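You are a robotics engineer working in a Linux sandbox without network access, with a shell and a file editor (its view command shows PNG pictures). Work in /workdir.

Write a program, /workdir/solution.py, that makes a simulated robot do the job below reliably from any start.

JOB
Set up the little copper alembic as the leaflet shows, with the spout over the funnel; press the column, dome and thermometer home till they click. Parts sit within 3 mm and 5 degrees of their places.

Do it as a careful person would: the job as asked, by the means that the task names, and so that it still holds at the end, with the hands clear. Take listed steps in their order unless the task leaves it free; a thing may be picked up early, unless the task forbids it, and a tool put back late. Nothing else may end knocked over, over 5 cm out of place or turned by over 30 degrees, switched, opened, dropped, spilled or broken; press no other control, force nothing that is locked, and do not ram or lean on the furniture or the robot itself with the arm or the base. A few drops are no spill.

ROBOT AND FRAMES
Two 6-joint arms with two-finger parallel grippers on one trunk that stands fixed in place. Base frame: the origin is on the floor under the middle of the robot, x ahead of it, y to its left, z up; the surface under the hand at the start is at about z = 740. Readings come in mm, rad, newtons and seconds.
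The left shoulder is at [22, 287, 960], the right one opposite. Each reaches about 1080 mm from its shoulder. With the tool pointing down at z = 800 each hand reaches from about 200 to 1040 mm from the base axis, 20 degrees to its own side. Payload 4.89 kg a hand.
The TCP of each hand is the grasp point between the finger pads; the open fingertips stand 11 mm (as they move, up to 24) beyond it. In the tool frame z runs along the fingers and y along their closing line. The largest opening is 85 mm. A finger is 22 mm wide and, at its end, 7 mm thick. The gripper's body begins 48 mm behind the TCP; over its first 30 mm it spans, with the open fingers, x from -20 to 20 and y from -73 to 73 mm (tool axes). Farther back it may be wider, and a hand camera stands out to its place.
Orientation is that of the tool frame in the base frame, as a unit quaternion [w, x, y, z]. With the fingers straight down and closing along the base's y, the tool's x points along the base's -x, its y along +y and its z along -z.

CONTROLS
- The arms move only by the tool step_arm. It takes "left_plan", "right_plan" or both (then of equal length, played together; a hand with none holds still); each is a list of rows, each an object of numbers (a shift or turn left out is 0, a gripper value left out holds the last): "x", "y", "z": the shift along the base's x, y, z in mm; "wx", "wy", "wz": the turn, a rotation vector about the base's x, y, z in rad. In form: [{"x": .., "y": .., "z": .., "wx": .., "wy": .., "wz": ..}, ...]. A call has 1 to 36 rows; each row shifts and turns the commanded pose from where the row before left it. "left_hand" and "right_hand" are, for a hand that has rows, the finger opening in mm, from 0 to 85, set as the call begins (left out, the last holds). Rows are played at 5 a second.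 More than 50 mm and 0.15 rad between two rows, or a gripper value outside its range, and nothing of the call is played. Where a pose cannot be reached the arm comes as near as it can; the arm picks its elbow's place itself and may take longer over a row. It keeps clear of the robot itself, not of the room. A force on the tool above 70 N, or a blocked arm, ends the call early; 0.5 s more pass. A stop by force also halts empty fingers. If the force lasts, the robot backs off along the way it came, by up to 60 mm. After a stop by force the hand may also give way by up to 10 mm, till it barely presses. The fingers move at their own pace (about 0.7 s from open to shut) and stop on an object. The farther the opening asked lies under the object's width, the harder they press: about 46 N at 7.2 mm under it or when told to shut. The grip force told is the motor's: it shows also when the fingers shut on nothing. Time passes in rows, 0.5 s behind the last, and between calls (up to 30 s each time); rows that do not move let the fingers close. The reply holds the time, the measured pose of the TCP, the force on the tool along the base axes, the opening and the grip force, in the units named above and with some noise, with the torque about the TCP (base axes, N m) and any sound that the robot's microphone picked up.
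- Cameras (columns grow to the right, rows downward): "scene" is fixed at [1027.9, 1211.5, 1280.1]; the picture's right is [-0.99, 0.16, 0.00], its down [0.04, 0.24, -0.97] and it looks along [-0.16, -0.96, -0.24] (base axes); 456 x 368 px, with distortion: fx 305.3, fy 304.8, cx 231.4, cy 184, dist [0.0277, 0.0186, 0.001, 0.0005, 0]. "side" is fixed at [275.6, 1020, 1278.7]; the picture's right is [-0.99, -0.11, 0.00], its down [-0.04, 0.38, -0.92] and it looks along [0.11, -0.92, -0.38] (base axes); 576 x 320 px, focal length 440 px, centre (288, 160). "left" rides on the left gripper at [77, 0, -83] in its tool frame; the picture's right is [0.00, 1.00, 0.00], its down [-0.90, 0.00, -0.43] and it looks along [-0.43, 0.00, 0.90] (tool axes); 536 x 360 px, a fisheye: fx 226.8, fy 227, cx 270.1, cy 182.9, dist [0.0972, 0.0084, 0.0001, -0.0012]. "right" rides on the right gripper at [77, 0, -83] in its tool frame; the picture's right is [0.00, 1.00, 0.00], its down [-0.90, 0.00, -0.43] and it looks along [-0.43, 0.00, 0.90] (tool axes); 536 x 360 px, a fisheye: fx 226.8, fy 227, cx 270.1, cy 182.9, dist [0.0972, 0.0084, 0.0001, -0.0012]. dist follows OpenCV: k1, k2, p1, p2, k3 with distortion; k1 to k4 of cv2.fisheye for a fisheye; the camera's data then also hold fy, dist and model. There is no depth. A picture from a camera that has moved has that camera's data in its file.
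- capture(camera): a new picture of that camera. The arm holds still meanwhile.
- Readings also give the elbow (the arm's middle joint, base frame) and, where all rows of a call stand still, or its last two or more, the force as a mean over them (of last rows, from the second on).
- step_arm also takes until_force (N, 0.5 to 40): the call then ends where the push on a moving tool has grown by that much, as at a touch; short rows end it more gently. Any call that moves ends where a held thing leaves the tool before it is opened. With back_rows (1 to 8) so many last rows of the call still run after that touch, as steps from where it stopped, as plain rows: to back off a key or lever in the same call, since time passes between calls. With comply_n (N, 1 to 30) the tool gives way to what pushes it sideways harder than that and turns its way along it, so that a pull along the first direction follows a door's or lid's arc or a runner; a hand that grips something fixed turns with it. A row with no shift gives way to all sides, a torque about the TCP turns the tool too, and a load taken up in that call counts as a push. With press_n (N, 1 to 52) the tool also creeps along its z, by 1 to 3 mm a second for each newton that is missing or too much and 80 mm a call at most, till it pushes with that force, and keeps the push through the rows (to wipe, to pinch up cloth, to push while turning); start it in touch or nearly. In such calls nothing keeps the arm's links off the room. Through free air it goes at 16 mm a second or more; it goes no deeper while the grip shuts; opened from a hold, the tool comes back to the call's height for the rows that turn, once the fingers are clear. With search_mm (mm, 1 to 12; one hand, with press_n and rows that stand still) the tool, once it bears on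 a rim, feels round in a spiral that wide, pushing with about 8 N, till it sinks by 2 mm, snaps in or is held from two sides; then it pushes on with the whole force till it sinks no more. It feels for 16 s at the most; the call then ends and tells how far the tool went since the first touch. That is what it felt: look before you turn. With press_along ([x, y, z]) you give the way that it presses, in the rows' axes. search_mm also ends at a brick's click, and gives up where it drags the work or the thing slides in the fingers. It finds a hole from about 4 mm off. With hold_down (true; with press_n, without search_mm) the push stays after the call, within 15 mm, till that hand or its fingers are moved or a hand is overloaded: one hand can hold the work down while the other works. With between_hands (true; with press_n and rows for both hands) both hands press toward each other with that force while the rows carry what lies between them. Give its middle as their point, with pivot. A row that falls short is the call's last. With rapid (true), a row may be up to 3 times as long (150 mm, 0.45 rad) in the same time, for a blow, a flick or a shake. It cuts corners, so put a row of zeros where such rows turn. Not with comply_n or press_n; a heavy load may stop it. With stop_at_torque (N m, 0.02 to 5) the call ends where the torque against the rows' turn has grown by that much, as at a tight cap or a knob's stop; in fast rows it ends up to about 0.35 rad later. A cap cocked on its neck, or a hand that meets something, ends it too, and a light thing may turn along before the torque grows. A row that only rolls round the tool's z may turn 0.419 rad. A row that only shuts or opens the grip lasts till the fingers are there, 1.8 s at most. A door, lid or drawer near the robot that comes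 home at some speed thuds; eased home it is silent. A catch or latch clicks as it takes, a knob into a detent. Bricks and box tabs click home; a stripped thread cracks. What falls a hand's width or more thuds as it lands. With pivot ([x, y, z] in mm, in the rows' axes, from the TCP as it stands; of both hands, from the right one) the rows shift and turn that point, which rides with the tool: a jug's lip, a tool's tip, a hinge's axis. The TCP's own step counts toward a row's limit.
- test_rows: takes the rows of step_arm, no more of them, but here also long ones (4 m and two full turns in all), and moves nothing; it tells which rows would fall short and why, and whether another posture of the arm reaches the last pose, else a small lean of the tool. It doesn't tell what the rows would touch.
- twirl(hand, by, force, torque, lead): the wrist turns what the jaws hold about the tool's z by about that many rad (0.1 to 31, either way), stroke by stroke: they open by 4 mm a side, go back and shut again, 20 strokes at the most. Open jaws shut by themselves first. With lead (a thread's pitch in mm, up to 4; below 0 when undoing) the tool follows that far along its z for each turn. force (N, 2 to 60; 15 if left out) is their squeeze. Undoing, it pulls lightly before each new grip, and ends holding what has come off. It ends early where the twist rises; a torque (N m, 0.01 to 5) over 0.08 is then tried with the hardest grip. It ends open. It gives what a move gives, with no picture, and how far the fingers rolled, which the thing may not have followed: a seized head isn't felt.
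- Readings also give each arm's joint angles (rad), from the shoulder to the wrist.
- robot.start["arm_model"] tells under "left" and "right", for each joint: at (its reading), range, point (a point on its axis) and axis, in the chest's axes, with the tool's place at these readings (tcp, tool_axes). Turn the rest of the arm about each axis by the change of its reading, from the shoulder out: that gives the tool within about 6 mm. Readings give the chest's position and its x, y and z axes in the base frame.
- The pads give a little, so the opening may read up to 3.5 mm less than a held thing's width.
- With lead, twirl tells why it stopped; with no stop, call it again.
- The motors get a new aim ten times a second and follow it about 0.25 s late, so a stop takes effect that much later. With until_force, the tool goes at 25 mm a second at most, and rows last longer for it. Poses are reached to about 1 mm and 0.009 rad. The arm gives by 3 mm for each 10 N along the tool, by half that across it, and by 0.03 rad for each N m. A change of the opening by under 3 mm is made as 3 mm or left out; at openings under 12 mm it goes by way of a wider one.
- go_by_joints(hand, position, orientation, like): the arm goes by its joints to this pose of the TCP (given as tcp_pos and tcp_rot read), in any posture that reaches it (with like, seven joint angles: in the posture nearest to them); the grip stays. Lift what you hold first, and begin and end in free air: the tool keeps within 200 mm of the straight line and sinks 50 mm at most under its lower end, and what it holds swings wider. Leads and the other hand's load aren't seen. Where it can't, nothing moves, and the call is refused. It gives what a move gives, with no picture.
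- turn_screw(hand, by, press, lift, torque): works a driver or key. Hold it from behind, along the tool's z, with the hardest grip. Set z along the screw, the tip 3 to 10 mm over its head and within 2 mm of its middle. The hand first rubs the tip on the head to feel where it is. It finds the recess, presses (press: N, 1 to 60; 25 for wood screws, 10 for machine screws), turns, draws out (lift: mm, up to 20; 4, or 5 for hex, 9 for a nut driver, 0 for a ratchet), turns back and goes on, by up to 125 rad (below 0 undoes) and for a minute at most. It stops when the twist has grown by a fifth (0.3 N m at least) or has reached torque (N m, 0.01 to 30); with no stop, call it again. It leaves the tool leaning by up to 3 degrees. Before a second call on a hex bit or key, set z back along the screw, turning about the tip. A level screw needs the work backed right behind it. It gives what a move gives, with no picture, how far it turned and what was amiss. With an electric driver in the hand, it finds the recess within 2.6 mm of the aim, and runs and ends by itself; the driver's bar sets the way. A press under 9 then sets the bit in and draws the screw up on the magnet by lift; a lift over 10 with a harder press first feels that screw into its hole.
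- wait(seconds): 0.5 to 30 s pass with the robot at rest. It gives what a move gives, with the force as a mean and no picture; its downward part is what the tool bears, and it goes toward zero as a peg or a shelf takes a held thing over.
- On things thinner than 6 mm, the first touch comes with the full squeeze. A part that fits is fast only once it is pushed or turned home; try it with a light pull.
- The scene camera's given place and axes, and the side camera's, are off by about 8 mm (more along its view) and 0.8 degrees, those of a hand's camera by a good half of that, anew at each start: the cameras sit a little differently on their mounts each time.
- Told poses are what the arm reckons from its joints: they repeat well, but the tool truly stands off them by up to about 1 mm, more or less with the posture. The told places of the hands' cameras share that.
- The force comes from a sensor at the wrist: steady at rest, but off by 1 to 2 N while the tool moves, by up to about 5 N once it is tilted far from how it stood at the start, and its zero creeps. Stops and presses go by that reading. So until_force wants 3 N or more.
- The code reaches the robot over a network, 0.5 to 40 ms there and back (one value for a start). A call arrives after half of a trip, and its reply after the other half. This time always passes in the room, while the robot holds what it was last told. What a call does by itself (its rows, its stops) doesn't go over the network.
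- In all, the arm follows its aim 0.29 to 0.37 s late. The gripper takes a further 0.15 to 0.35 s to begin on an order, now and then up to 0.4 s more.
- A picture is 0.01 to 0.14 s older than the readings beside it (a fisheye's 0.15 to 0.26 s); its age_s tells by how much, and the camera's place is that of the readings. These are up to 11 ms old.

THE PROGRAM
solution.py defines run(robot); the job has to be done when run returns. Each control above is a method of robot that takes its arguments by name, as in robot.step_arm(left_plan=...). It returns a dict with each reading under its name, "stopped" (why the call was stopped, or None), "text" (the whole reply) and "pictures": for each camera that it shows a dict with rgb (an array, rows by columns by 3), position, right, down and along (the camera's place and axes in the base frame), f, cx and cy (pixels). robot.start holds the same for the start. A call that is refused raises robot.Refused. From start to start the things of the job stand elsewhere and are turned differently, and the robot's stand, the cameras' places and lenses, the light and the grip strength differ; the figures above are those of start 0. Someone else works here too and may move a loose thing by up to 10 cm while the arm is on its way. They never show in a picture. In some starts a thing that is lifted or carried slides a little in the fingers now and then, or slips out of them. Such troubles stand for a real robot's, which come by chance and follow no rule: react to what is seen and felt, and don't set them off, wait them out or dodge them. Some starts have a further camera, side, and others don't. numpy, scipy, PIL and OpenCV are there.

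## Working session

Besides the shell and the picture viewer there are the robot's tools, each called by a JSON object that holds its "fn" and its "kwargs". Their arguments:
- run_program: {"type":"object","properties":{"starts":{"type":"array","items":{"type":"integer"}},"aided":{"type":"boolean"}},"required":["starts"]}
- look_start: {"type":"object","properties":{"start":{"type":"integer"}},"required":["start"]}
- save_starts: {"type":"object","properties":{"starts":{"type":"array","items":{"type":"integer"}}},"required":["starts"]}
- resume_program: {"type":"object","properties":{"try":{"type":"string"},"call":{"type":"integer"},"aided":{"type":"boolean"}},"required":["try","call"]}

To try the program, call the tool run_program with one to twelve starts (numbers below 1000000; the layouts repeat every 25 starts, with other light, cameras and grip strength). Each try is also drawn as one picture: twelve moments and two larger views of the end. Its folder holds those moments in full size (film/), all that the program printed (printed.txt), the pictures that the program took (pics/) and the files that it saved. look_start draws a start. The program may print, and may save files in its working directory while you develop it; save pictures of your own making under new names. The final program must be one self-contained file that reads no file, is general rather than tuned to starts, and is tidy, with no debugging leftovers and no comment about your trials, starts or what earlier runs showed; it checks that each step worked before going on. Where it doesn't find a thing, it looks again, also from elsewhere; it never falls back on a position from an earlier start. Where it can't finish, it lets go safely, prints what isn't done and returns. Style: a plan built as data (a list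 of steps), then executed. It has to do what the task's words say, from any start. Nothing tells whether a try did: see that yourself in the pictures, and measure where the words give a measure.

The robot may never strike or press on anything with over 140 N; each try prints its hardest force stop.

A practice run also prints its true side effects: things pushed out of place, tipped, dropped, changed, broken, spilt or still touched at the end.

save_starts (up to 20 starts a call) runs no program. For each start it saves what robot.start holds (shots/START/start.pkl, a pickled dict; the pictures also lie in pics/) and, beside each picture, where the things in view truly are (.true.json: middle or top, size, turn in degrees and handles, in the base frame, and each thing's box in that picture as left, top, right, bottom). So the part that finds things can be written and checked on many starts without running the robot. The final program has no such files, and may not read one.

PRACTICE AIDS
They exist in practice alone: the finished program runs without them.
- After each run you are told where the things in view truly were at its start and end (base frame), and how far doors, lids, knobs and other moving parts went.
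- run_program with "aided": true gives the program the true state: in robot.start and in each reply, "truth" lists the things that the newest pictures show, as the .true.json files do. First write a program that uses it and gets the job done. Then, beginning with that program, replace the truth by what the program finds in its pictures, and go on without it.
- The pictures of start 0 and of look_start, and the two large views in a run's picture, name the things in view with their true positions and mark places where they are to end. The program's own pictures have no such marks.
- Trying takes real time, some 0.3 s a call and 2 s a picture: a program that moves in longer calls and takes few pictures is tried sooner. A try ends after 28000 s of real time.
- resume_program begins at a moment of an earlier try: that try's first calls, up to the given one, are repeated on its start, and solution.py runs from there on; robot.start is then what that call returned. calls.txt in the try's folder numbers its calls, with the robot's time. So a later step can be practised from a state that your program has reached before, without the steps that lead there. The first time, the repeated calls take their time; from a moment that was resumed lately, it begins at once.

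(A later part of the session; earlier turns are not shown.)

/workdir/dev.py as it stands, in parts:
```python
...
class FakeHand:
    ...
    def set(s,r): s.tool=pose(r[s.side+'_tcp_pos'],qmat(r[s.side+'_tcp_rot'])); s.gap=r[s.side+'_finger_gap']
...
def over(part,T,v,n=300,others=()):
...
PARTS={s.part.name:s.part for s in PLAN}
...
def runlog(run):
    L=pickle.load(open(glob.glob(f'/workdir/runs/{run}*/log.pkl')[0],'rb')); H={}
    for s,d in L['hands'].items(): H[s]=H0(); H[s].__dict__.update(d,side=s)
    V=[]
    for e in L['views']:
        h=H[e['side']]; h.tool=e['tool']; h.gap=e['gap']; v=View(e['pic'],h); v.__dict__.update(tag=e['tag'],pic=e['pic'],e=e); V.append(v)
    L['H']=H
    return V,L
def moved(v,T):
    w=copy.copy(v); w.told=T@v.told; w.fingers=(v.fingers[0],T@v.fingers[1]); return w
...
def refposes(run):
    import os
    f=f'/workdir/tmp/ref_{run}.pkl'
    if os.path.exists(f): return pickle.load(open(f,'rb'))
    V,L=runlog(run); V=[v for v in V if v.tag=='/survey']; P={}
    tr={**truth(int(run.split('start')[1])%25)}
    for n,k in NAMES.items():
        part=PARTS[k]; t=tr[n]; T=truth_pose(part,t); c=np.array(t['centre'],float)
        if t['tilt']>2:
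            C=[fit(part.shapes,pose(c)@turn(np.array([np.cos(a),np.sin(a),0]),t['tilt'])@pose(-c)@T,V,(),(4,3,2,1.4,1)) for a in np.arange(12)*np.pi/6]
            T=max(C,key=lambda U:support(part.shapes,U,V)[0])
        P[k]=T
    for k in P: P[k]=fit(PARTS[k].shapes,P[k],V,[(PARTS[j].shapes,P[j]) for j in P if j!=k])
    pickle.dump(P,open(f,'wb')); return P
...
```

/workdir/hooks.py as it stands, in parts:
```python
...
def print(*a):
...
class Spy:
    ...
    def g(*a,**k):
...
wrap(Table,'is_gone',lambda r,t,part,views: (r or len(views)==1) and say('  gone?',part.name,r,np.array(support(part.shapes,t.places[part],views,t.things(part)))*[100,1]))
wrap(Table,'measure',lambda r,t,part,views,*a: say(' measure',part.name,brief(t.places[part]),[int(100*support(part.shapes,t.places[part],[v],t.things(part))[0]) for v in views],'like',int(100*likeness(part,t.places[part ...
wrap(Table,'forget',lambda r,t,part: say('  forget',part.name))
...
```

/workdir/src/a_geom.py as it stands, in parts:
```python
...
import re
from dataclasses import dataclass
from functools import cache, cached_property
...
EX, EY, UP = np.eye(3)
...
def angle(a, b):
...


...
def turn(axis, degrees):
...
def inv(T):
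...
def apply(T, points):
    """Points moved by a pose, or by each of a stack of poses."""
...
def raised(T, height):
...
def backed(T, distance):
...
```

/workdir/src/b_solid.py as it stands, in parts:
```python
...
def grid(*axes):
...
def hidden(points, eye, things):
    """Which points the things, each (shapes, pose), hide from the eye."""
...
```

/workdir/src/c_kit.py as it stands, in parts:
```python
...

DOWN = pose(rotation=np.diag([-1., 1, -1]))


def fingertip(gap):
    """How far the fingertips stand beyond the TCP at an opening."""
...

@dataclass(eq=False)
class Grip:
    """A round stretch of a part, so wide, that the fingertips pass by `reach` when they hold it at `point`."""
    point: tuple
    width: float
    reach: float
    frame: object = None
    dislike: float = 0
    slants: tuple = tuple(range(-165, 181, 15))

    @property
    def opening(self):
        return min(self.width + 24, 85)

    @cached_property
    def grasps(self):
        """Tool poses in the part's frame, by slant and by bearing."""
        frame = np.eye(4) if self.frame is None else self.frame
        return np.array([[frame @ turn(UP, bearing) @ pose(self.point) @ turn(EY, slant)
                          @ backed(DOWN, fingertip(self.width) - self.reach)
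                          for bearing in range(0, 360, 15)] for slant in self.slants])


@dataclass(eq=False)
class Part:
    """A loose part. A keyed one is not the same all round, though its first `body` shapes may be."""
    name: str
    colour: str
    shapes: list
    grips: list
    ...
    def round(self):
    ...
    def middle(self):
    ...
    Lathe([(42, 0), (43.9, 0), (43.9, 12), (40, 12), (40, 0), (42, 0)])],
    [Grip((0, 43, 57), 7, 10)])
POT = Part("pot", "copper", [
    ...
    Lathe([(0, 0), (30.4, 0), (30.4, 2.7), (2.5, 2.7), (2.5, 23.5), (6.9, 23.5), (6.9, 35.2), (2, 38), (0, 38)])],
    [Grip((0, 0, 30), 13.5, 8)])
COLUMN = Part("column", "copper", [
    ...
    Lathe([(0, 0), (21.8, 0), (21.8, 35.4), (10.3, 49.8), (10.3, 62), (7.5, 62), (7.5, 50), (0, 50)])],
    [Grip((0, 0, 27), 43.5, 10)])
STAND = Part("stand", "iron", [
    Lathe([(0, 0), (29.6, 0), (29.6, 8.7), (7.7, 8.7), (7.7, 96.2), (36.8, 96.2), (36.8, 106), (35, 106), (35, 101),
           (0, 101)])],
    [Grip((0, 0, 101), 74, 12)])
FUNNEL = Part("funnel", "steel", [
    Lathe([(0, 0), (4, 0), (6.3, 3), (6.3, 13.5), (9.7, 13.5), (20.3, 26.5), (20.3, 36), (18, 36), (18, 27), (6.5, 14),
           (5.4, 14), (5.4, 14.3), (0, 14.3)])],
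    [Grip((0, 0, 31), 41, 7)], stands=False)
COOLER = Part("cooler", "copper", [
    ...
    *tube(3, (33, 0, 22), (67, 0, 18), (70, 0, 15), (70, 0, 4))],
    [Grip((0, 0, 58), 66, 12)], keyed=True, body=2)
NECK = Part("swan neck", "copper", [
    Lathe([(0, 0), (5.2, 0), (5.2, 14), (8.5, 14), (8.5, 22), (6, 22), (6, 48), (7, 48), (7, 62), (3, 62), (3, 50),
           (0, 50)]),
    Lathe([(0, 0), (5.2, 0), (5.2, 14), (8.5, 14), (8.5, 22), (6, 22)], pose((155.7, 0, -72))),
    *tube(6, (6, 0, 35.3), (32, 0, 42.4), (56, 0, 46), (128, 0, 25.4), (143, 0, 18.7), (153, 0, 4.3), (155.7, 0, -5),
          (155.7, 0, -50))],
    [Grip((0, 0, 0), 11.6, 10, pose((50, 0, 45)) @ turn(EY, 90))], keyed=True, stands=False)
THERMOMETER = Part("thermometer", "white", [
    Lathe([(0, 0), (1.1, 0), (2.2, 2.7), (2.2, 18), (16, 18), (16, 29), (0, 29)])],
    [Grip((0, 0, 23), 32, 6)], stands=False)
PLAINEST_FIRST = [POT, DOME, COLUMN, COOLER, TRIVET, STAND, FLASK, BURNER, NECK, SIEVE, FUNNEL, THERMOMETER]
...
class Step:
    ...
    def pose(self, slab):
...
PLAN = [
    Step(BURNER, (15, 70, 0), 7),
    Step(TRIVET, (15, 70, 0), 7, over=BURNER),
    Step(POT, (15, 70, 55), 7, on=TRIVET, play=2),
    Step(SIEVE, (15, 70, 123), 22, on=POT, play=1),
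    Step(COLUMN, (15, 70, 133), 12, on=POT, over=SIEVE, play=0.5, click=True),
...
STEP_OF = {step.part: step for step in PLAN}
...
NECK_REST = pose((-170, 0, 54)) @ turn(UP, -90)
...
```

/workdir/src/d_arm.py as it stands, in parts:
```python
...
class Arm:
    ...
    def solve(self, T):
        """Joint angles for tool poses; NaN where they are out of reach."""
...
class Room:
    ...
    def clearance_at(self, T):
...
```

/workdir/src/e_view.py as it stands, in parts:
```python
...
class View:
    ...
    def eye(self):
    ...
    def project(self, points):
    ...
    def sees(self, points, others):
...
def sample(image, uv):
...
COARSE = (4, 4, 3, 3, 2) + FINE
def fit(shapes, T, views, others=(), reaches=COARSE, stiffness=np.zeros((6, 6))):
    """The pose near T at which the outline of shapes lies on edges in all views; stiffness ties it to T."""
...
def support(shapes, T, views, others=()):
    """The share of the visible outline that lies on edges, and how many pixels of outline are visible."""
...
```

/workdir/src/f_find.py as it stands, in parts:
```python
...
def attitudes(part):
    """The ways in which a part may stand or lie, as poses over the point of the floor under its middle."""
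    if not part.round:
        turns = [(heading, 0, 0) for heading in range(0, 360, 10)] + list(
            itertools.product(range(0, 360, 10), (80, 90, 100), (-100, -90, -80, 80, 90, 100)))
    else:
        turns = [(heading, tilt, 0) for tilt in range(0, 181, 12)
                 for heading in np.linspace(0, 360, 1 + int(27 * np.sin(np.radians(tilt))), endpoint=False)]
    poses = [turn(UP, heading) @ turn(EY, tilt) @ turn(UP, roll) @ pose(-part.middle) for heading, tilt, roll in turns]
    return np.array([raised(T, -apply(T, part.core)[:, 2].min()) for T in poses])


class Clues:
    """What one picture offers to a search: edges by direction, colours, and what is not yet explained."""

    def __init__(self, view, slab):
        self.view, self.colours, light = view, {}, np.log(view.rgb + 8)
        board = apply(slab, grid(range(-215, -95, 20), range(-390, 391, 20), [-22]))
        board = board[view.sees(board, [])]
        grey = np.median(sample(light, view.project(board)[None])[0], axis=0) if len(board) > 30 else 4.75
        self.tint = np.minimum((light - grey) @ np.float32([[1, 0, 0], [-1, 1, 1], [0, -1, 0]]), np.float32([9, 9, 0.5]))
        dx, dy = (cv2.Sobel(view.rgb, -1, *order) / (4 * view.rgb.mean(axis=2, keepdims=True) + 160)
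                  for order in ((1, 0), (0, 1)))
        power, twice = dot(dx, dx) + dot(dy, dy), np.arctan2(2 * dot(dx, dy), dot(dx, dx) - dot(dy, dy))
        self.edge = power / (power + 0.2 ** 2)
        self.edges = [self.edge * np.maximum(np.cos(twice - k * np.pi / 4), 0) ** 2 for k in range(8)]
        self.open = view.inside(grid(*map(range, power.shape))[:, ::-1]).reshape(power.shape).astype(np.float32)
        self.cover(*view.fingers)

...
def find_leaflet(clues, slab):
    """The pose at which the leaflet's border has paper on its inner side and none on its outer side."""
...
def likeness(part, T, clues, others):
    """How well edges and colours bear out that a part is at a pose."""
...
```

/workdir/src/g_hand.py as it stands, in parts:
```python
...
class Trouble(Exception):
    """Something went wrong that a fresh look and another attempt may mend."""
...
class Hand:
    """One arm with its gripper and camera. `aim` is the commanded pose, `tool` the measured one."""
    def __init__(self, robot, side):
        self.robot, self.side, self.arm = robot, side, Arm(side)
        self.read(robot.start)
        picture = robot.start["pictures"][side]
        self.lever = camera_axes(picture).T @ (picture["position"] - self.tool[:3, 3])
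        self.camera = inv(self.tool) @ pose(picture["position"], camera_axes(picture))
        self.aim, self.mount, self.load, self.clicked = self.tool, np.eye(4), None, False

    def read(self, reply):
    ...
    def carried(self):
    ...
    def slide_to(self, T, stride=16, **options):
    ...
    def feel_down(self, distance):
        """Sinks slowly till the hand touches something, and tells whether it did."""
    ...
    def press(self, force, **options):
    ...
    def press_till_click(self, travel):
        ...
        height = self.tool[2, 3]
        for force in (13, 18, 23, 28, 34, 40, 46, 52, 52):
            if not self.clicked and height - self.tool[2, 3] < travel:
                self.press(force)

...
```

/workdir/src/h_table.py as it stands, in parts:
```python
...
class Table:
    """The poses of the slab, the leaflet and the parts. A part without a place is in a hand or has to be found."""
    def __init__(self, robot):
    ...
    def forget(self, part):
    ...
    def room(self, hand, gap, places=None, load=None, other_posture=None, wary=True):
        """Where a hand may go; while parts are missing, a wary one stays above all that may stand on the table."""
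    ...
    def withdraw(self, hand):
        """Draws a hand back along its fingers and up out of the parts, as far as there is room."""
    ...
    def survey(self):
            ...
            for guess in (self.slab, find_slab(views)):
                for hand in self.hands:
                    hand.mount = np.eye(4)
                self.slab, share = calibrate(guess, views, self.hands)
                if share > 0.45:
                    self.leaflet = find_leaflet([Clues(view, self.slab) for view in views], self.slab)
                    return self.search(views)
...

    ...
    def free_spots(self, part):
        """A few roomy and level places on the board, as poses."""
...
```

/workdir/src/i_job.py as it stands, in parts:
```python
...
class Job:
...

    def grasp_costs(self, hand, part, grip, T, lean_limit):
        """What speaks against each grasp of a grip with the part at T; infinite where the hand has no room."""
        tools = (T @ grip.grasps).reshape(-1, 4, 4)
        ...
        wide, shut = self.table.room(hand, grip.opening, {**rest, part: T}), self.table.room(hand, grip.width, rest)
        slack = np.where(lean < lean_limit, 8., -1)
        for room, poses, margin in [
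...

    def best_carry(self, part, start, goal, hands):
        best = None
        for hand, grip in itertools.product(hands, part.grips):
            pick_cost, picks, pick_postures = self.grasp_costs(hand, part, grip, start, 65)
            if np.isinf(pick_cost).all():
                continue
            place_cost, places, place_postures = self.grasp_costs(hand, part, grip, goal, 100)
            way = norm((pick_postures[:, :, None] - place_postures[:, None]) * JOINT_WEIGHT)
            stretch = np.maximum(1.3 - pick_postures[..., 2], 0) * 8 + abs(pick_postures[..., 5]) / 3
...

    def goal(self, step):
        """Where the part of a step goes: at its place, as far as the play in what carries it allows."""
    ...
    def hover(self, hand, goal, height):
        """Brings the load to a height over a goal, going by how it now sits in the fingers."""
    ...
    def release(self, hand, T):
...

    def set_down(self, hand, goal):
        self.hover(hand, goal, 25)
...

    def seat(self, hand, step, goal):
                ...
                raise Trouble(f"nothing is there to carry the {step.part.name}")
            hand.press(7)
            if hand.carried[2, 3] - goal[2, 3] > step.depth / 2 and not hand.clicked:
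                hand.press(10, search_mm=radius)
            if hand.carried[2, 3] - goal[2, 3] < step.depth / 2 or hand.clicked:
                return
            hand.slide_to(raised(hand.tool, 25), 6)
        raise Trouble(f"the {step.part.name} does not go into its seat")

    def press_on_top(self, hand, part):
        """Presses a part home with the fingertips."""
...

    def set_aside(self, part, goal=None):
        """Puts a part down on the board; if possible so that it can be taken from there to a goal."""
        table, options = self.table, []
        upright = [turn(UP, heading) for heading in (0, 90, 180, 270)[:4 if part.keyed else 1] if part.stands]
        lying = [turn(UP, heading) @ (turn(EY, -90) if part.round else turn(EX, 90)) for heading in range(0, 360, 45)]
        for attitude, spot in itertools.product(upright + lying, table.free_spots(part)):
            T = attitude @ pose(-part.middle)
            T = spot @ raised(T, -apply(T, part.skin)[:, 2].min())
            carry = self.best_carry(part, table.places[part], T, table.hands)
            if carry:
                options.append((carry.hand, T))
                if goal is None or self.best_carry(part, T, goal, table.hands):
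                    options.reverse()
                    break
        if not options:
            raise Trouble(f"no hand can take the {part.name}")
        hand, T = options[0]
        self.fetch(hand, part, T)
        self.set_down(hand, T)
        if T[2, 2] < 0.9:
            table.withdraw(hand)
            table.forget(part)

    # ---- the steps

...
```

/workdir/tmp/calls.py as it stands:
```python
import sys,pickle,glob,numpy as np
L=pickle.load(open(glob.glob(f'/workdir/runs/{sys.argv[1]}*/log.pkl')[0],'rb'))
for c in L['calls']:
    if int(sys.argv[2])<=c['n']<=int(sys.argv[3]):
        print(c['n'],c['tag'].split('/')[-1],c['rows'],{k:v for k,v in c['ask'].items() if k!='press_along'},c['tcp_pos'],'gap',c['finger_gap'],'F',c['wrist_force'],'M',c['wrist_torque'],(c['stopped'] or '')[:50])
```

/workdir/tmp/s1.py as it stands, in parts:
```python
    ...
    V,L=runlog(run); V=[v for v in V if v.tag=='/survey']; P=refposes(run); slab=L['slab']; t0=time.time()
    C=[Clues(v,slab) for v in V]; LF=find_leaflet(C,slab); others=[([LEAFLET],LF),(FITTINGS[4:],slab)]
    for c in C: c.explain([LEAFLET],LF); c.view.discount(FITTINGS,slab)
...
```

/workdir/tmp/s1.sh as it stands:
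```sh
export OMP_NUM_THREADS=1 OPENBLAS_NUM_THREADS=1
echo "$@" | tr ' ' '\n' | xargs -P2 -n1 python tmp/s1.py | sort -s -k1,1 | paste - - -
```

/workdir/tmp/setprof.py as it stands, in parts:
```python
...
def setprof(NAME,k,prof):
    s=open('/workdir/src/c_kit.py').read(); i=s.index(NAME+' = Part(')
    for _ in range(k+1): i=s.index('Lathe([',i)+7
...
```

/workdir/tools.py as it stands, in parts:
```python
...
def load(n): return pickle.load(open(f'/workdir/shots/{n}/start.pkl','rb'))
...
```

```bash
cd /workdir; cat > tmp/v4.py <<'E'
import sys; sys.path.insert(0,'/workdir')
from dev import *
ims=[]
for run,a,b in (('012_start80',276,281),('012_start73',262,268)):
    V,L=runlog(run); W=[v for v in V if a<=v.e['call']<=b]; P=W[0].e['places']; others=[(PARTS[k].shapes,T) for k,T in P.items() if k!='stand']
    T=P['stand']; print(inv(L['slab'])@T[:,3],angle(T[:3,2],UP),[apply(inv(L['slab']),v.eye) for v in W])
    U=fit(STAND.shapes,T,W,others,COARSE,np.diag([0,0,0,1e3,1e3,0])); C=[Clues(v,L['slab']) for v in W]
    print(inv(L['slab'])@U[:,3],angle(U[:3,2],UP),support(STAND.shapes,U,W,others),likeness(STAND,U,C,others))
    for c in C:
        p=apply(U,STAND.core); p=p[~hidden(p,c.view.eye,others)]; print(np.median(sample(c.tint,c.view.project(p)[None])[0],axis=0))
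    ims+=[over(STAND,U,v,220,others) for v in W]
cv2.imwrite('tmp/a.png',np.hstack(ims)[...,::-1])
E
rm -f tmp/a.png; python tmp/v4.py
```

```text
[167.48  42.17 -32.04   1.  ] 0.212568039611582 [array([141.15, 196.62, 152.64]), array([165.88,  38.28, 225.9 ])]
[167.95  42.   -31.94   1.  ] 0.20325060715032092 (np.float64(0.6043123997608738), np.float64(1104.25)) 0.007476502524893062
[-0.47 -1.23 -0.74]
[-0.45 -0.64 -0.07]
[163.65  44.1  -31.7    1.  ] 0.19127409712899698 [array([138.32, 202.12, 161.  ]), array([160.67,  44.62, 233.5 ])]
[163.34  43.81 -32.04   1.  ] 0.17820261411018715 (np.float64(0.592946426750837), np.float64(1071.35)) 0.05555000075146729
[-0.49 -1.16 -0.75]
[-0.26 -0.26 -0.38]
```

```bash
cd /workdir; cat > tmp/g.py <<'E'
import sys; sys.path.insert(0,'/workdir')
from dev import *
for run in ('012_start80','012_start62'):
    V,L=runlog(run); slab=L['slab']
    for side in ('left','right'):
        G=[]
        for v in V:
            if v.hand.side!=side: continue
            b=apply(slab, grid(range(-215, -95, 20), range(-390, 391, 20), [-22])); b=b[v.sees(b,[(PARTS[k].shapes,T) for k,T in v.e['places'].items()])]
            if len(b)>30: G.append(np.median(sample(np.log(v.rgb+8),v.project(b)[None])[0],axis=0))
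        G=np.array(G)@np.float32([[1,0,0],[-1,1,1],[0,-1,0]]); print(run,side,len(G),np.median(G[:8],axis=0),np.percentile(G,[5,50,95],axis=0).T.ravel())
E
python tmp/g.py; cat > tmp/c.py <<'E'
import sys; sys.path.insert(0,'/workdir')
from dev import *
def job_at(run,call):
    V,L=runlog(run); st=load(0); st=dict(st)
    class R: start=st
    J=Job.__new__(Job); t=J.table=Table.__new__(Table); t.hands=[Hand(R,'left'),Hand(R,'right')]; t.slab,t.leaflet=L['slab'],L['leaflet']
    v=[v for v in V if v.e['call']<=call][-1]; t.places={PARTS[k]:T for k,T in (v.e['places'] if call<9999 else L['places']).items()}; t.seated=set(); t.last_seen={}
    return J
if __name__=='__main__':
    J=job_at('012_start80',9999); t=J.table; T=t.places[FUNNEL]; print(inv(t.slab)@T); g=FUNNEL.grips[0]; h=t.hands[1]
    tools=(T@g.grasps).reshape(-1,4,4); lean=angle(tools[:,:3,2],-UP); rest={o:p for o,p in t.places.items() if o is not FUNNEL}
    wide=t.room(h,g.opening,{**rest,FUNNEL:T}); w2=t.room(h,g.opening,rest); shut=t.room(h,g.width,rest); ok=np.flatnonzero(lean<65)
    C=np.c_[[np.array(g.slants)[ok//24],ok%24*15,lean[ok],wide.clearance_at(tools[ok]),w2.clearance_at(tools[ok]),shut.clearance_at(tools[ok]),wide.clearance_at(backed(tools[ok],70)),shut.clearance_at(raised(tools[ok],55))]].T
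    print(C[np.argsort(-C[:,3:].min(1))[:12]].round(1))
E
python tmp/c.py
```

```text
012_start80 left 51 [0.01 0.06 4.67] [-0.05 -0.04  0.03  0.05  0.06  0.11  4.47  4.75  4.88]
012_start80 right 37 [-0.02  0.07  4.79] [-0.06 -0.05 -0.    0.04  0.05  0.12  4.51  4.82  5.  ]
012_start62 left 47 [0.   0.09 4.37] [-0.1  -0.08  0.09  0.06  0.07  0.2   4.27  4.59  4.71]
012_start62 right 77 [-0.06  0.08  4.78] [-0.1  -0.08 -0.02  0.06  0.08  0.13  4.52  4.77  4.85]
[[  -0.48    0.27   -0.83  -88.42]
 [  -0.13   -0.96   -0.24 -411.03]
 [  -0.87   -0.01    0.5   -28.59]
 [   0.      0.      0.      1.  ]]
[[-60.    0.    0.6   6.7   6.7   1.9  17.4  18.8]
 [ 60.  180.    0.6   6.7   6.7   1.9  17.4  18.8]
 [ 75.  180.   14.7   4.7   4.7   0.1  10.9  10.6]
 [-75.    0.   14.7   4.7   4.7   0.1  10.9  10.6]
 [-75.   15.   19.8  -3.5  -3.5  -5.3  30.   29.1]
 [ 75.  195.   19.8  -3.5  -3.5  -5.3  30.   29.1]
 [ 90.  195.   32.7  -5.5  -5.5  -6.8   0.3   8.5]
 [-90.   15.   32.7  -5.5  -5.5  -6.8   0.3   8.5]
 [105.  210.   52.9  -7.7  -7.7  -7.6  11.6  30. ]
 [-75.   30.   30.8  -7.9  -7.9  -5.8  30.   30. ]
 [ 75.  210.   30.8  -7.9  -7.9  -5.8  30.   30. ]
 [ 90.  210.   40.8  -9.2  -9.2  -7.6  26.3  30. ]]
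```

```bash
cd /workdir; grep -v "forget\|gone" runs/012_start62/log.txt | cut -c1-210 | sed 's/cpu[0-9]*//' | grep -B3 -A9 "slipped"; python tmp/calls.py 012_start62 226 231; grep -h "load" runs/012*/log.txt | sed 's/.*load \[//; s/\].*//' | awk '{d=sqrt($1*$1+$3*$3); if (d>2.5||$5>2.5||$5<-2.5) print}' | tr '\n' '|'; grep -h "gone?" runs/012*/log.txt | tr -d '[]' | awk '$(NF-1)<50 {print $(NF-3),$(NF-2),$(NF-1),$NF}' | tr '\n' '|'
```

```text
[223 694s ]  measure dome [-174.8  196.2  -21.2] tilt 0.5 hd -45.0 [63, 71, 72] like 70 ([499.0, -2.0, 793.0], 0)
[228 704s ]   load [-0.2  0.   0.3 -0.  -0.2 -0. ] gap 20.8
[230 711s ]    robot: ['stopped in row 6 (left hand): the held thing left the tool; the commanded pose is now the measured one'] at [553.4, -7.8, 951.2] gap 6.8 of 14 rows /do:dome/fetch:dome
[230 711s ] !! While setting the dome: the dome slipped out of the fingers
[248 772s ]  search dome [-168.   187.3  -21.8] tilt 0.2 hd -45.0 73 [73, 43, 40, 37] ([509.0, -4.0, 793.0], 0)
[256 810s ]  measure column [ 15.5  69.5 132.7] tilt 0.1 hd 0.6 [53, 54, 53] like 54 ([722.0, 43.0, 931.0], 0)
[256 810s ]  carry dome left 1.8 lean 0.0 0.0
[260 823s ]  measure dome [-168.8  187.2  -21.4] tilt 0.5 hd -45.1 [65, 68] like 68 ([509.0, -4.0, 793.0], 0)
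[260 823s ]  carry dome left 1.7 lean 1.0 0.0
[262 827s ]  measure dome [-168.9  187.6  -21.5] tilt 0.6 hd -45.2 [63, 70, 70] like 69 ([509.0, -4.0, 793.0], 0)
[267 836s ]   load [-0.2 -0.1  0.  -0.1 -0.2 -0. ] gap 20.8
[271 847s ]   load [-0.4 -0.   0.6 -0.1  0.1  0. ] gap 20.8
[275 859s ]   touch True [ 15.5  69.6 174.6] tilt 0.1 hd -29.8 [0.2, -0.1, -0.2]
227 fetch:dome 6 {'left_hand': 6.5} [499.2, -2.4, 844.5] gap 20.8 F [0.2, -0.2, -0.4] M [0.0, -0.01, 0.0] 
229 fetch:dome 12 {} [499.2, -2.6, 900.1] gap 20.8 F [0.1, -0.2, -2.9] M [0.01, 0.02, -0.02] 
230 fetch:dome 14 {} [553.4, -7.8, 951.2] gap 6.8 F [0.2, -0.1, -0.9] M [-0.02, 0.03, -0.01] stopped in row 6 (left hand): the held thing left 
231 get_clear 6 {'left_hand': 44.5} [553.4, -7.8, 951.4] gap 44.8 F [-0.3, -0.5, -1.3] M [0.05, -0.04, 0.0] 
-0.9  0.4  2.9 -0.2 -0.   0. |-0.1  0.   3.1 -0.   0.2  0. |-0.1 -0.   2.7 -0.1  0.4  0.2| 0.4  0.4  2.6  0.1 -0.4  0. | 3.6  0.2  0.8 -0.1  1.9 -0. | 2.9  0.1  3.1  0.2  0.2 -0.1| 3.2  0.  -3.2  0.2  3.5  0. |-1.3 -0.1  3.5 -0.1  1.3 -0. |1.1 0.1 2.4 0.3 0.7 0.2|burner False 48.2 291.2|burner False 49.4 402.5|sieve False 47.6 392.3|thermometer False 39.5 145.2|thermometer False 41.9 150.2|thermometer False 47.4 220.5|thermometer False 43.3 146.7|
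```

```bash
cd /workdir; python - <<'E'
def sub(f,a,b,n=1):
    s=open(f).read(); assert s.count(a)>=1,(f,a); open(f,'w').write(s.replace(a,b,n))
k='src/c_kit.py'
sub(k,'''    @cached_property
    def skin(self):''','''    def __post_init__(self):
        self.grips = self.grips + [replace(grip, reach=grip.reach / 3, dislike=grip.dislike + 12) for grip in self.grips]

    @cached_property
    def skin(self):''')
sub('src/a_geom.py','import dataclass','import dataclass, replace')
sub(k,'[Grip((0, 0, 27), 43.5, 10)]','[Grip((0, 0, 27), 43.5, 10), Grip((0, 0, 57), 20.6, 7, dislike=14)]')
sub(k,'[Grip((0, 0, 101), 74, 12)]','[Grip((0, 0, 101), 74, 12), Grip((0, 0, 55), 15.4, 9, dislike=10)]')
sub(k,'[Grip((0, 0, 58), 66, 12)]','[Grip((0, 0, 58), 66, 12), Grip((0, 0, 40), 66, 12, dislike=10)]')
sub(k,'[Grip((0, 0, 30), 13.5, 8)]','[Grip((0, 0, 30), 13.5, 8), Grip((0, 0, 1.5), 61, 8, dislike=20)]')
sub(k,'[Grip((0, 0, 0), 11.6, 10, pose((50, 0, 45)) @ turn(EY, 90))]','[Grip((0, 0, 0), 11.6, 10, pose((50, 0, 45)) @ turn(EY, 90)),\n     Grip((0, 0, 0), 11.6, 10, pose((92, 0, 35.7)) @ turn(EY, 106), dislike=8)]')
j='src/i_job.py'
sub(j,'''            pick_cost, picks, pick_postures = self''','''            if best and best.cost < grip.dislike:
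                continue
            pick_cost, picks, pick_postures = self''')
sub(j,'for hand, grip in itertools.product(hands, part.grips):','for grip, hand in itertools.product(part.grips, hands):')
sub(j,'''            hand.press(7)
            if hand.carried[2, 3] - goal[2, 3] > step.depth / 2 and not hand.clicked:
                hand.press(10, search_mm=radius)
            if hand.carried[2, 3] - goal[2, 3] < step.depth / 2 or hand.clicked:
                return
''','''            for options in (dict(force=14 if step.click else 7), dict(force=10, search_mm=radius)):
                hand.press(**options)
                if hand.clicked or hand.carried[2, 3] - goal[2, 3] < step.depth * (0.75 if step.click else 0.5):
                    return
''')
sub('src/g_hand.py','(13, 18, 23, 28, 34, 40, 46, 52, 52)','(18, 23, 28, 34, 40, 46, 52, 52)')
f='src/f_find.py'
s=open(f).read()
a=s.index('    def __init__(self, view, slab):'); b=s.index('        dx, dy = (cv2.Sobel')
s=s[:a]+'''    def __init__(self, view):
        self.view, self.colours = view, {}
        self.tint = (np.log(view.rgb + 8) - view.hand.grey) @ np.float32([[1, 0, 0], [-1, 1, 1], [0, -1, 0]])
        self.tint[..., 2] = np.minimum(self.tint[..., 2], 0.5)
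'''+s[b:]
s=s.replace('''class Clues:''','''def board_grey(views, slab):
    """The logarithm of the board's colour in the pictures of one camera."""
    board = apply(slab, grid(range(-215, -95, 20), range(-390, 391, 20), [-22]))
    light = np.concatenate([sample(np.log(view.rgb + 8), view.project(board)[None])[0, view.sees(board, [])]
                            for view in views])
    return np.median(light[light[:, 0] - light[:, 2] < 0.5], axis=0)


class Clues:''')
open(f,'w').write(s)
t='src/h_table.py'
s=open(t).read().replace('Clues(view, self.slab)','Clues(view)')
s=s.replace('''                    self.leaflet = find_leaflet(''','''                    for hand in self.hands:
                        hand.grey = board_grey([view for view in views + self.first_views if view.hand is hand], self.slab)
                    self.leaflet = find_leaflet(''')
open(t,'w').write(s)
sub('src/g_hand.py','''        self.aim, self.mount, self.load, self.clicked = self.tool, np.eye(4), None, False''','''        self.mount, self.grey = np.eye(4), None
        self.aim, self.load, self.clicked = self.tool, None, False''')
sub('hooks.py','Clues(v,t.slab)','Clues(v)')
sub('dev.py',"    L['H']=H\n","    L['H']=H\n    for h in H.values(): h.grey=board_grey([v for v in V if v.hand is h and v.tag.startswith('/survey')],L['slab'])\n")
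sub('tmp/s1.py','Clues(v,slab)','Clues(v)')
E
cat > tmp/feas.py <<'E'
import sys; sys.path.insert(0,'/workdir'); sys.path.insert(0,'/workdir/tmp')
from c import *
def rests(part):
    com=part.skin.mean(0)
    if not part.round: return [turn(EX,90),turn(EX,-90)]
    H=np.array([(lambda T:apply(T,com)[2]-apply(T,part.core)[:,2].min())(turn(EY,-t)) for t in range(181)]); P=np.r_[H[3:0:-1],H,H[-2:-5:-1]]
    return [turn(EY,-t) for t in range(1,181) if H[t]<=P[t:t+7].min() and t>20]
class Stop(Exception): pass
run=sys.argv[1]; V,L=runlog(run); rng=np.random.default_rng(0)
for step in PLAN:
    part=step.part
    if len(sys.argv)>2 and part.name[:4] not in sys.argv[2]: continue
    call=[v.e['call'] for v in V if v.tag.startswith('/do:'+part.name)][0]; J=job_at(run,call); t=J.table; T0=t.places[part]; goal=step.pose(t.slab)
    def fetch(hand,part,T): raise Stop(T)
    J.fetch=fetch
    for A in rests(part):
        out=''; t0=time.time()
        for k in range(5):
            spots=t.free_spots(part)+[pose(T0[:3,3]*[1,1,0]+[0,0,t.slab[2,3]-22])]; spot=spots[k%len(spots)]
            T=turn(UP,rng.uniform(0,360))@A@pose(-part.middle); t.places[part]=spot@raised(T,-apply(T,part.skin)[:,2].min())
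            c=J.best_carry(part,t.places[part],goal,t.hands)
            if c: out+=f' D{part.grips.index(c.grip)}:{angle(c.pick[:3,2],-UP):.0f}/{angle(c.place[:3,2],-UP):.0f}'; continue
            try: J.set_aside(part,goal)
            except Stop as e: U=e.args[0]; out+=f" A{angle(U[:3,2],UP):.0f}"+('+' if J.best_carry(part,U,goal,t.hands) else '?')
            except Trouble: out+=' NONE'
        print(part.name,int(angle(A[:3,2],UP)),out,f'{time.time()-t0:.0f}s',flush=True)
E
export OMP_NUM_THREADS=1 OPENBLAS_NUM_THREADS=1; (timeout 560 python tmp/feas.py 012_start75 burn,triv,pot,siev,colu,dome > tmp/o1.txt 2>&1 & timeout 560 python tmp/feas.py 012_start75 flas,stan,funn,cool,swan,ther > tmp/o2.txt 2>&1; wait); cat tmp/o1.txt tmp/o2.txt
```

```text
burner 89  D1:61/30 A0+ A90+ A0+ A90+ 73s
burner 134  A90+ A90+ A90+ A90? A90+ 158s
burner 179  A90+ A90+ A90+ A90? A90+ 187s
trivet 88  D0:43/45 D0:50/45 D0:58/30 D0:59/30 D0:43/45 8s
trivet 179  NONE A90+ NONE A90+ NONE 21s
pot 59  D0:29/30 D0:35/30 D0:29/30 D0:29/30 D0:29/30 11s
pot 111  D0:54/60 D0:40/75 D0:37/75 D0:54/60 D0:52/60 8s
pot 179  NONE NONE NONE NONE NONE 24s
flask 89  D0:45/45 D2:47/45 D0:45/45 D2:47/45 D0:45/45 23s
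flask 112  A90+ D2:53/60 D2:55/60 D3:53/60 A90+ 60s
flask 179  A90+ A90+ A90+ A90+ A90+ 130s
stand 86  D0:41/45 D0:43/45 D1:30/60 D0:43/45 D0:30/60 14s
stand 179  A90+ A90+ A90+ A90+ A90+ 77s
funnel 60  D0:30/30 D0:15/45 D0:30/30 D0:30/30 D0:15/45 6s
funnel 179  NONE NONE NONE NONE NONE 70s
cooler 89  D0:45/45 D0:45/45 D0:45/45 A0+ A90+ 56s
```

```bash
cd /workdir
python - <<'E'
def sub(f,a,b,n=1):
    s=open(f).read(); assert s.count(a)>=1,(f,a); open(f,'w').write(s.replace(a,b,n))
j='src/i_job.py'
sub(j,'''    def grasp_costs(self, hand, part, grip, T, lean_limit):
        """What speaks against each grasp of a grip with the part at T; infinite where the hand has no room."""''',
'''    def grasp_costs(self, hand, part, grip, T, lean_limits):
        """What speaks against each grasp of a grip with the part at T; infinite where the hand has no room or leans
        by more than the limit for that slant."""''')
sub(j,'slack = np.where(lean < lean_limit, 8., -1)','slack = np.where(lean < np.repeat(lean_limits, grip.grasps.shape[1]), 8., -1)')
sub(j,'self.grasp_costs(hand, part, grip, start, 65)','self.grasp_costs(hand, part, grip, start, np.full(len(SLANTS), 68))')
sub(j,'''            if np.isinf(pick_cost).all():
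                continue
            place_cost, places, place_postures = self.grasp_costs(hand, part, grip, goal, 100)
''','''            usable = np.isfinite(pick_cost).any(axis=1)
            if not usable.any():
                continue
            place_cost, places, place_postures = self.grasp_costs(hand, part, grip, goal, 100 * usable)
''')
k='src/c_kit.py'
sub(k,'''    slants: tuple = tuple(range(-165, 181, 15))
''','')
sub(k,'for slant in self.slants','for slant in SLANTS')
sub(k,'''DOWN = pose(rotation=np.diag([-1., 1, -1]))
''','''DOWN = pose(rotation=np.diag([-1., 1, -1]))
SLANTS = range(-165, 181, 15)
''')
sub(k,'[Grip((0, 0, 31), 41, 7)]','[Grip((0, 0, 31), 41, 7), Grip((0, 0, 8), 12.6, 6, dislike=20)]')
sub(k,'[Grip((0, 43, 57), 7, 10)]','[Grip((0, 43, 57), 7, 10), Grip((0, 42, 6), 5, 7, dislike=20)]')
E
sed -i 's/for k in range(5)/for k in range(3)/' tmp/feas.py
export OMP_NUM_THREADS=1 OPENBLAS_NUM_THREADS=1; (timeout 560 python tmp/feas.py 012_start75 siev,colu,dome > tmp/o1.txt 2>&1 & timeout 560 python tmp/feas.py 012_start75 funn,cool,swan,ther > tmp/o2.txt 2>&1; wait); cat tmp/o1.txt tmp/o2.txt
```

```text
sieve 125  A90+ A90+ A90+ 21s
sieve 179  A90+ A90+ A90+ 33s
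column 59  D0:14/45 D0:29/30 D0:29/30 5s
column 92  D0:48/45 D0:48/45 D0:36/60 3s
column 179  A90+ A90+ A90+ 38s
dome 58  D0:28/30 D0:28/30 D0:28/30 2s
dome 124  D0:35/90 D0:35/90 D0:35/90 1s
dome 179  NONE NONE NONE 27s
funnel 60  D0:30/30 D0:30/30 D0:30/30 2s
funnel 179  A90+ A90+ A90+ 26s
cooler 89  D0:45/45 D0:45/45 D1:33/60 4s
cooler 145  A90+ A90+ A90+ 66s
cooler 179  NONE A90+ A90+ 106s
swan neck 89  A90? A90? A90? 64s
swan neck 89  D2:15/90 D2:15/90 D2:15/90 2s
thermometer 50  D0:22/30 D0:20/30 D0:12/45 2s
thermometer 89  D0:45/45 D0:45/45 D0:45/45 2s
thermometer 179  NONE NONE NONE 26s
```

```bash
cd /workdir; cat > tmp/n.py <<'E'
import sys; sys.path.insert(0,'/workdir'); sys.path.insert(0,'/workdir/tmp')
from c import *
run='012_start75'; V,L=runlog(run); part=NECK; call=[v.e['call'] for v in V if v.tag.startswith('/do:'+part.name)][0]; J=job_at(run,call); t=J.table; goal=STEP_OF[NECK].pose(t.slab)
spot=t.free_spots(part)[0]
for A in (turn(EX,90),):
    T=A@pose(-part.middle); T=spot@raised(T,-apply(T,part.skin)[:,2].min()); t.places[part]=T
    for gi,g in enumerate(part.grips):
        ok=np.zeros(g.grasps.shape[:2],bool)
        for h in t.hands: ok|=np.isfinite(J.grasp_costs(h,part,g,T,np.full(24,68))[0])
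        print(gi,ok.sum())
        if not ok.any(): continue
        for h in t.hands:
            tools=goal@g.grasps[ok]; rest={o:p for o,p in t.places.items() if o is not part}; wide=t.room(h,g.opening,{**rest,part:goal}); q=h.arm.solve(tools)
            print(h.side); print(np.c_[tools[:,:3,2],q,wide.clearance_at(tools),wide.clearance_at(backed(tools,70)),wide.clearance_at(raised(tools,55))].round(1)[:4])
E
python tmp/n.py
```

```text
0 0
1 0
2 6
left
[[ -0.9  -0.4   0.    0.3   nan   nan   nan   0.9  -1.6 -99.  -99.  -99. ]
 [ -1.   -0.1   0.    0.4   nan   nan   nan   1.1  -1.6 -99.  -99.  -99. ]
 [ -1.    0.2   0.    0.4   nan   nan   nan   1.3  -1.6 -99.  -99.  -99. ]
 [ -1.    0.2   0.    0.4   nan   nan   nan   1.3   1.6 -99.  -99.  -99. ]]
right
[[ -0.9  -0.4   0.    0.4   nan   nan   nan   1.5   1.6 -99.  -99.  -99. ]
 [ -1.   -0.1   0.    0.4   nan   nan   nan   1.3   1.6 -99.  -99.  -99. ]
 [ -1.    0.2   0.    0.3   nan   nan   nan   1.1   1.6 -99.  -99.  -99. ]
 [ -1.    0.2   0.    0.3   nan   nan   nan   1.1  -1.6 -99.  -99.  -99. ]]
3 6
left
[[ -0.9  -0.3  -0.1   0.3   nan   nan   nan   0.9  -1.2 -99.  -99.  -99. ]
 [ -1.   -0.1   0.    0.4   nan   nan   nan   1.1  -1.3 -99.  -99.  -99. ]
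 [ -1.    0.2   0.1   0.5   nan   nan   nan   1.3  -1.3 -99.  -99.  -99. ]
 [ -1.    0.2   0.1   0.5   nan   nan   nan   1.3   1.8 -99.  -99.  -99. ]]
right
[[ -0.9  -0.3  -0.1   0.4   nan   nan   nan   1.5   1.3 -99.  -99.  -99. ]
 [ -1.   -0.1   0.    0.3   nan   nan   nan   1.4   1.3 -99.  -99.  -99. ]
 [ -1.    0.2   0.1   0.2   nan   nan   nan   1.2   1.3 -99.  -99.  -99. ]
 [ -1.    0.2   0.1   0.2   nan   nan   nan   1.2  -1.9 -99.  -99.  -99. ]]
```

```bash
cd /workdir; python - <<'E'
def sub(f,a,b,n=1):
    s=open(f).read(); assert s.count(a)>=1,(f,a); open(f,'w').write(s.replace(a,b,n))
k='src/c_kit.py'
sub(k,'[Grip((0, 0, 23), 32, 6)]','[Grip((0, 0, 23), 32, 6), Grip((0, 0, 7), 4.6, 6, dislike=20)]')
sub(k,'''    @cached_property
    def height(self):
        return np.ptp(self.skin[:, 2])
''','''    @cached_property
    def height(self):
        return np.ptp(self.skin[:, 2])

    def on_floor(self, attitude):
        """The pose with that attitude over the point of the floor under the part's middle."""
        T = attitude @ pose(-self.middle)
        return raised(T, -apply(T, self.core)[:, 2].min())

    def resting_tilt(self, tilt):
        """The tilt that the part falls to when it is let go of at a tilt."""
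        def centre_height(degrees):
            return apply(self.on_floor(turn(EY, degrees)), self.skin.mean(axis=0))[2]

        while (lower := min((tilt, tilt - 3, tilt + 3), key=centre_height)) != tilt:
            tilt = lower
        return tilt
''')
f='src/f_find.py'
sub(f,'''    poses = [turn(UP, heading) @ turn(EY, tilt) @ turn(UP, roll) @ pose(-part.middle) for heading, tilt, roll in turns]
    return np.array([raised(T, -apply(T, part.core)[:, 2].min()) for T in poses])
''','''    return np.array([part.on_floor(turn(UP, heading) @ turn(EY, tilt) @ turn(UP, roll))
                     for heading, tilt, roll in turns])
''')
t='src/h_table.py'
s=open(t).read()
s+='''
    def resting_places(self, part):
        """Pairs of poses: where a part may be let go of for the time being, and where it then comes to rest."""
        if part is NECK:
            return [[self.slab @ NECK_REST @ turn(UP, heading)] * 2 for heading in (0, 180, 160, 195)]
        spots = self.free_spots(part)
        return [[spot @ part.on_floor(turn(UP, heading) @ turn(EY, t)) for t in (tilt, part.resting_tilt(tilt))]
                for tilt in (0, -45, -90) if tilt or part.stands
                for heading in (range(0, 360, 45) if tilt or part.keyed else [0]) for spot in spots]
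'''
open(t,'w').write(s)
j='src/i_job.py'
s=open(j).read()
a=s.index('    def set_down(self'); b=s.index('    def press_on_top')
s=s[:a]+'''    def lower(self, hand, goal, depth, radius, tight=False):
        """Lowers the load into a seat so deep, feeling round for it if it lands on the rim. Tells whether it is in."""
        self.hover(hand, goal, depth + 12)
        if not hand.feel_down(depth + 22):
            return False
        for options in (dict(force=14 if tight else 7), dict(force=10, search_mm=radius)):
            hand.press(**options)
            if (tight and hand.clicked) or hand.carried[2, 3] - goal[2, 3] < depth * (0.75 if tight else 0.5):
                return True
        return False

    def set_down(self, hand, goal):
        self.lower(hand, goal, 14, 4)
        self.release(hand, hand.carried)

    def seat(self, hand, step, goal):
        for radius in (4, 6, 9):
            if self.lower(hand, goal, step.depth, radius, step.click):
                return
            hand.slide_to(raised(hand.tool, 25), 6)
        raise Trouble(f"the {step.part.name} does not go into its seat")

'''+s[b:]
a=s.index('    def set_aside(self'); b=s.index('    # ---- the steps')
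s=s[:a]+'''    def set_aside(self, part, goal=None):
        """Puts a part down on the board; if possible so that it can be taken from there to a goal."""
        table, choice = self.table, None
        for T, rest in table.resting_places(part):
            leads_on = goal is None or self.best_carry(part, rest, goal, table.hands)
            carry = (leads_on or not choice) and self.best_carry(part, table.places[part], T, table.hands)
            if carry:
                choice = carry.hand, T, rest
                if leads_on:
                    break
        if not choice:
            raise Trouble(f"no hand can take the {part.name}")
        hand, T, rest = choice
        self.fetch(hand, part, T)
        self.set_down(hand, T)
        if T[2, 2] < 0.9:
            table.places[part] = rest
            table.withdraw(hand)
            table.forget(part)

'''+s[b:]
open(j,'w').write(s)
sub('tmp/feas.py',"U=e.args[0]; out+=f\" A{angle(U[:3,2],UP):.0f}\"","U=e.args[0]; out+=f\" A{angle(U[:3,2],UP):.0f}\"; U=[r for a,r in t.resting_places(part) if np.allclose(a,U)][0]; out+=f\">{angle(U[:3,2],UP):.0f}\"")
E
export OMP_NUM_THREADS=1 OPENBLAS_NUM_THREADS=1; (timeout 400 python tmp/feas.py 012_start75 siev,burn > tmp/o1.txt 2>&1 & timeout 400 python tmp/feas.py 012_start75 swan,ther > tmp/o2.txt 2>&1; timeout 100 python tmp/feas.py 012_start73 swan >> tmp/o2.txt 2>&1; wait); cat tmp/o1.txt tmp/o2.txt
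```

```text
burner 89  D1:61/30 A0>0+ A45>0+ 13s
burner 134  A45>0+ A45>0+ A45>0+ 76s
burner 179  A90>90+ A90>90+ A90>90+ 185s
sieve 125  A45>0+ A45>0+ A45>0+ 40s
swan neck 89  NONE NONE NONE 23s
swan neck 89  D3:15/86 D2:15/90 D2:15/90 2s
thermometer 50  D0:20/30 D0:20/30 D0:10/60 2s
thermometer 89  D0:15/90 D0:45/45 D0:45/45 2s
thermometer 179  A90>90+ A90>90+ A90>90+ 135s
swan neck 89  D2:15/90 D2:15/90 D2:15/90 2s
swan neck 89  NONE D2:15/90 NONE 13s
```

```bash
cd /workdir; cat > tmp/n.py <<'E'
import sys; sys.path.insert(0,'/workdir'); sys.path.insert(0,'/workdir/tmp')
from c import *
for run in ('012_start75','012_start73','012_start59','012_start62'):
    V,L=runlog(run); part=NECK; call=[v.e['call'] for v in V if v.tag.startswith('/do:'+part.name)][0]; J=job_at(run,call); t=J.table
    T=t.free_spots(part)[0]@part.on_floor(turn(EX,90)); t.places[part]=T; g=part.grips[2]
    ok=np.zeros(g.grasps.shape[:2],bool)
    for h in t.hands: ok|=np.isfinite(J.grasp_costs(h,part,g,T,np.full(24,68))[0])
    print(run,t.slab[:2,3],ok.sum())
    for hd in (0,30,60,90,120,150,180,210,240,270,300,330):
        goal=t.slab@NECK_REST@turn(UP,hd); out=[]
        for h in t.hands:
            tools=goal@g.grasps[ok]; rest={o:p for o,p in t.places.items() if o is not part}; wide=t.room(h,g.opening,{**rest,part:goal})
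            C=np.c_[wide.clearance_at(tools),wide.clearance_at(backed(tools,70)),wide.clearance_at(raised(tools,55))]; out.append(C[C.min(1).argmax()].round().astype(int).tolist())
        if max(o[0] for o in out)>-20: print('  ',hd,out)
E
python tmp/n.py
```

```text
012_start75 [525.02 -49.79] 6
   90 [[-99, -99, -99], [8, 12, 18]]
   120 [[-99, -99, -99], [-16, -50, -39]]
   270 [[-15, -99, -38], [-99, 30, -99]]
   300 [[-27, -99, 23], [11, 8, 23]]
   330 [[-49, -99, -48], [4, 15, 21]]
012_start73 [475.    49.94] 2
   300 [[-4, 15, 15], [-99, -20, -99]]
   330 [[-17, -19, 8], [-17, -19, 8]]
012_start59 [724.75  49.94] 5
   180 [[-25, -44, -20], [6, 8, 23]]
   210 [[-99, -99, -99], [3, -17, 9]]
   240 [[10, 1, 4], [-26, -99, 18]]
   270 [[7, -3, 1], [-99, -99, -99]]
   300 [[-99, -99, -99], [11, 8, 23]]
   330 [[-99, -99, -99], [-17, -16, -5]]
012_start62 [760.34 -17.25] 6
   120 [[-29, -29, 22], [-2, 8, 23]]
   150 [[-29, -27, 19], [11, 2, 21]]
   180 [[-99, -99, -99], [11, -99, 23]]
   240 [[-99, -99, -99], [11, 30, 23]]
   270 [[-99, -99, -99], [11, 30, 21]]
```

```bash
cd /workdir; python - <<'E'
def sub(f,a,b,n=1):
    s=open(f).read(); assert s.count(a)>=1,(f,a); open(f,'w').write(s.replace(a,b,n))
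k='src/c_kit.py'
s=open(k).read()
a=s.index('@dataclass(eq=False)\nclass Grip'); b=s.index('@dataclass(eq=False)\nclass Part')
s=s[:a]+'''@dataclass(eq=False)
class Grip:
    """A round stretch of a part, so wide, that the fingertips pass by `reach` when they hold it at `point`. Slanted
    fingers pass its axis by `bite` at the most."""
    point: tuple
    width: float
    reach: float
    frame: object = None
    dislike: float = 0
    bite: float = 99

    @property
    def opening(self):
        return min(self.width + 24, 85)

    def grasp(self, slant):
        sin, cos = np.sin(np.radians(slant)), np.cos(np.radians(slant))
        aside = max(self.reach * abs(sin) + 11 * abs(cos) - self.bite, 0) * np.sign(round(sin, 3))
        return pose(self.point + aside * EX) @ turn(EY, slant) @ backed(DOWN, fingertip(self.width) - self.reach)

    @cached_property
    def grasps(self):
        """Tool poses in the part's frame, by slant and by bearing."""
        frame = np.eye(4) if self.frame is None else self.frame
        return np.array([[frame @ turn(UP, bearing) @ self.grasp(slant) for bearing in range(0, 360, 15)]
                         for slant in SLANTS])


'''+s[b:]
open(k,'w').write(s)
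sub(k,'''        self.grips = self.grips + [replace(grip, reach=grip.reach / 3, dislike=grip.dislike + 12) for grip in self.grips]
''','''        shallow = [replace(grip, reach=grip.reach / 3, bite=4.5, dislike=grip.dislike + 12) for grip in self.grips]
        self.grips = self.grips + shallow
''')
sub(k,'@ turn(EY, 106), dislike=8)]','@ turn(EY, 106), dislike=8),\n     Grip((0, 0, 0), 11.8, 10, pose((155.7, 0, -24)), dislike=16)]')
sub('src/h_table.py','for heading in (0, 180, 160, 195)]','for heading in (0, -15, 25, 180, 160, 195)]')
E
sed -i 's/for k in range(3)/for k in range(4)/' tmp/feas.py
export OMP_NUM_THREADS=1 OPENBLAS_NUM_THREADS=1; ((timeout 200 python tmp/feas.py 012_start75 swan; timeout 200 python tmp/feas.py 012_start59 swan,siev) > tmp/o1.txt 2>&1 & (timeout 200 python tmp/feas.py 012_start73 swan; timeout 200 python tmp/feas.py 012_start62 swan) > tmp/o2.txt 2>&1; wait); cat tmp/o1.txt tmp/o2.txt
```

```text
swan neck 89  D4:45/79 A0>0+ NONE D4:45/79 21s
swan neck 89  D5:45/45 D3:15/90 D5:47/45 D5:45/45 6s
sieve 125  A45>0+ A45>0+ A45>0+ A45>0+ 37s
swan neck 89  D3:15/90 D5:45/45 D3:15/90 A0>0+ 7s
swan neck 89  D5:45/45 D5:30/60 D5:45/45 D5:30/60 4s
swan neck 89  A0>0+ A0>0+ D4:60/76 D4:60/76 26s
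swan neck 89  D3:0/90 D3:0/90 D5:47/45 D3:0/90 4s
```

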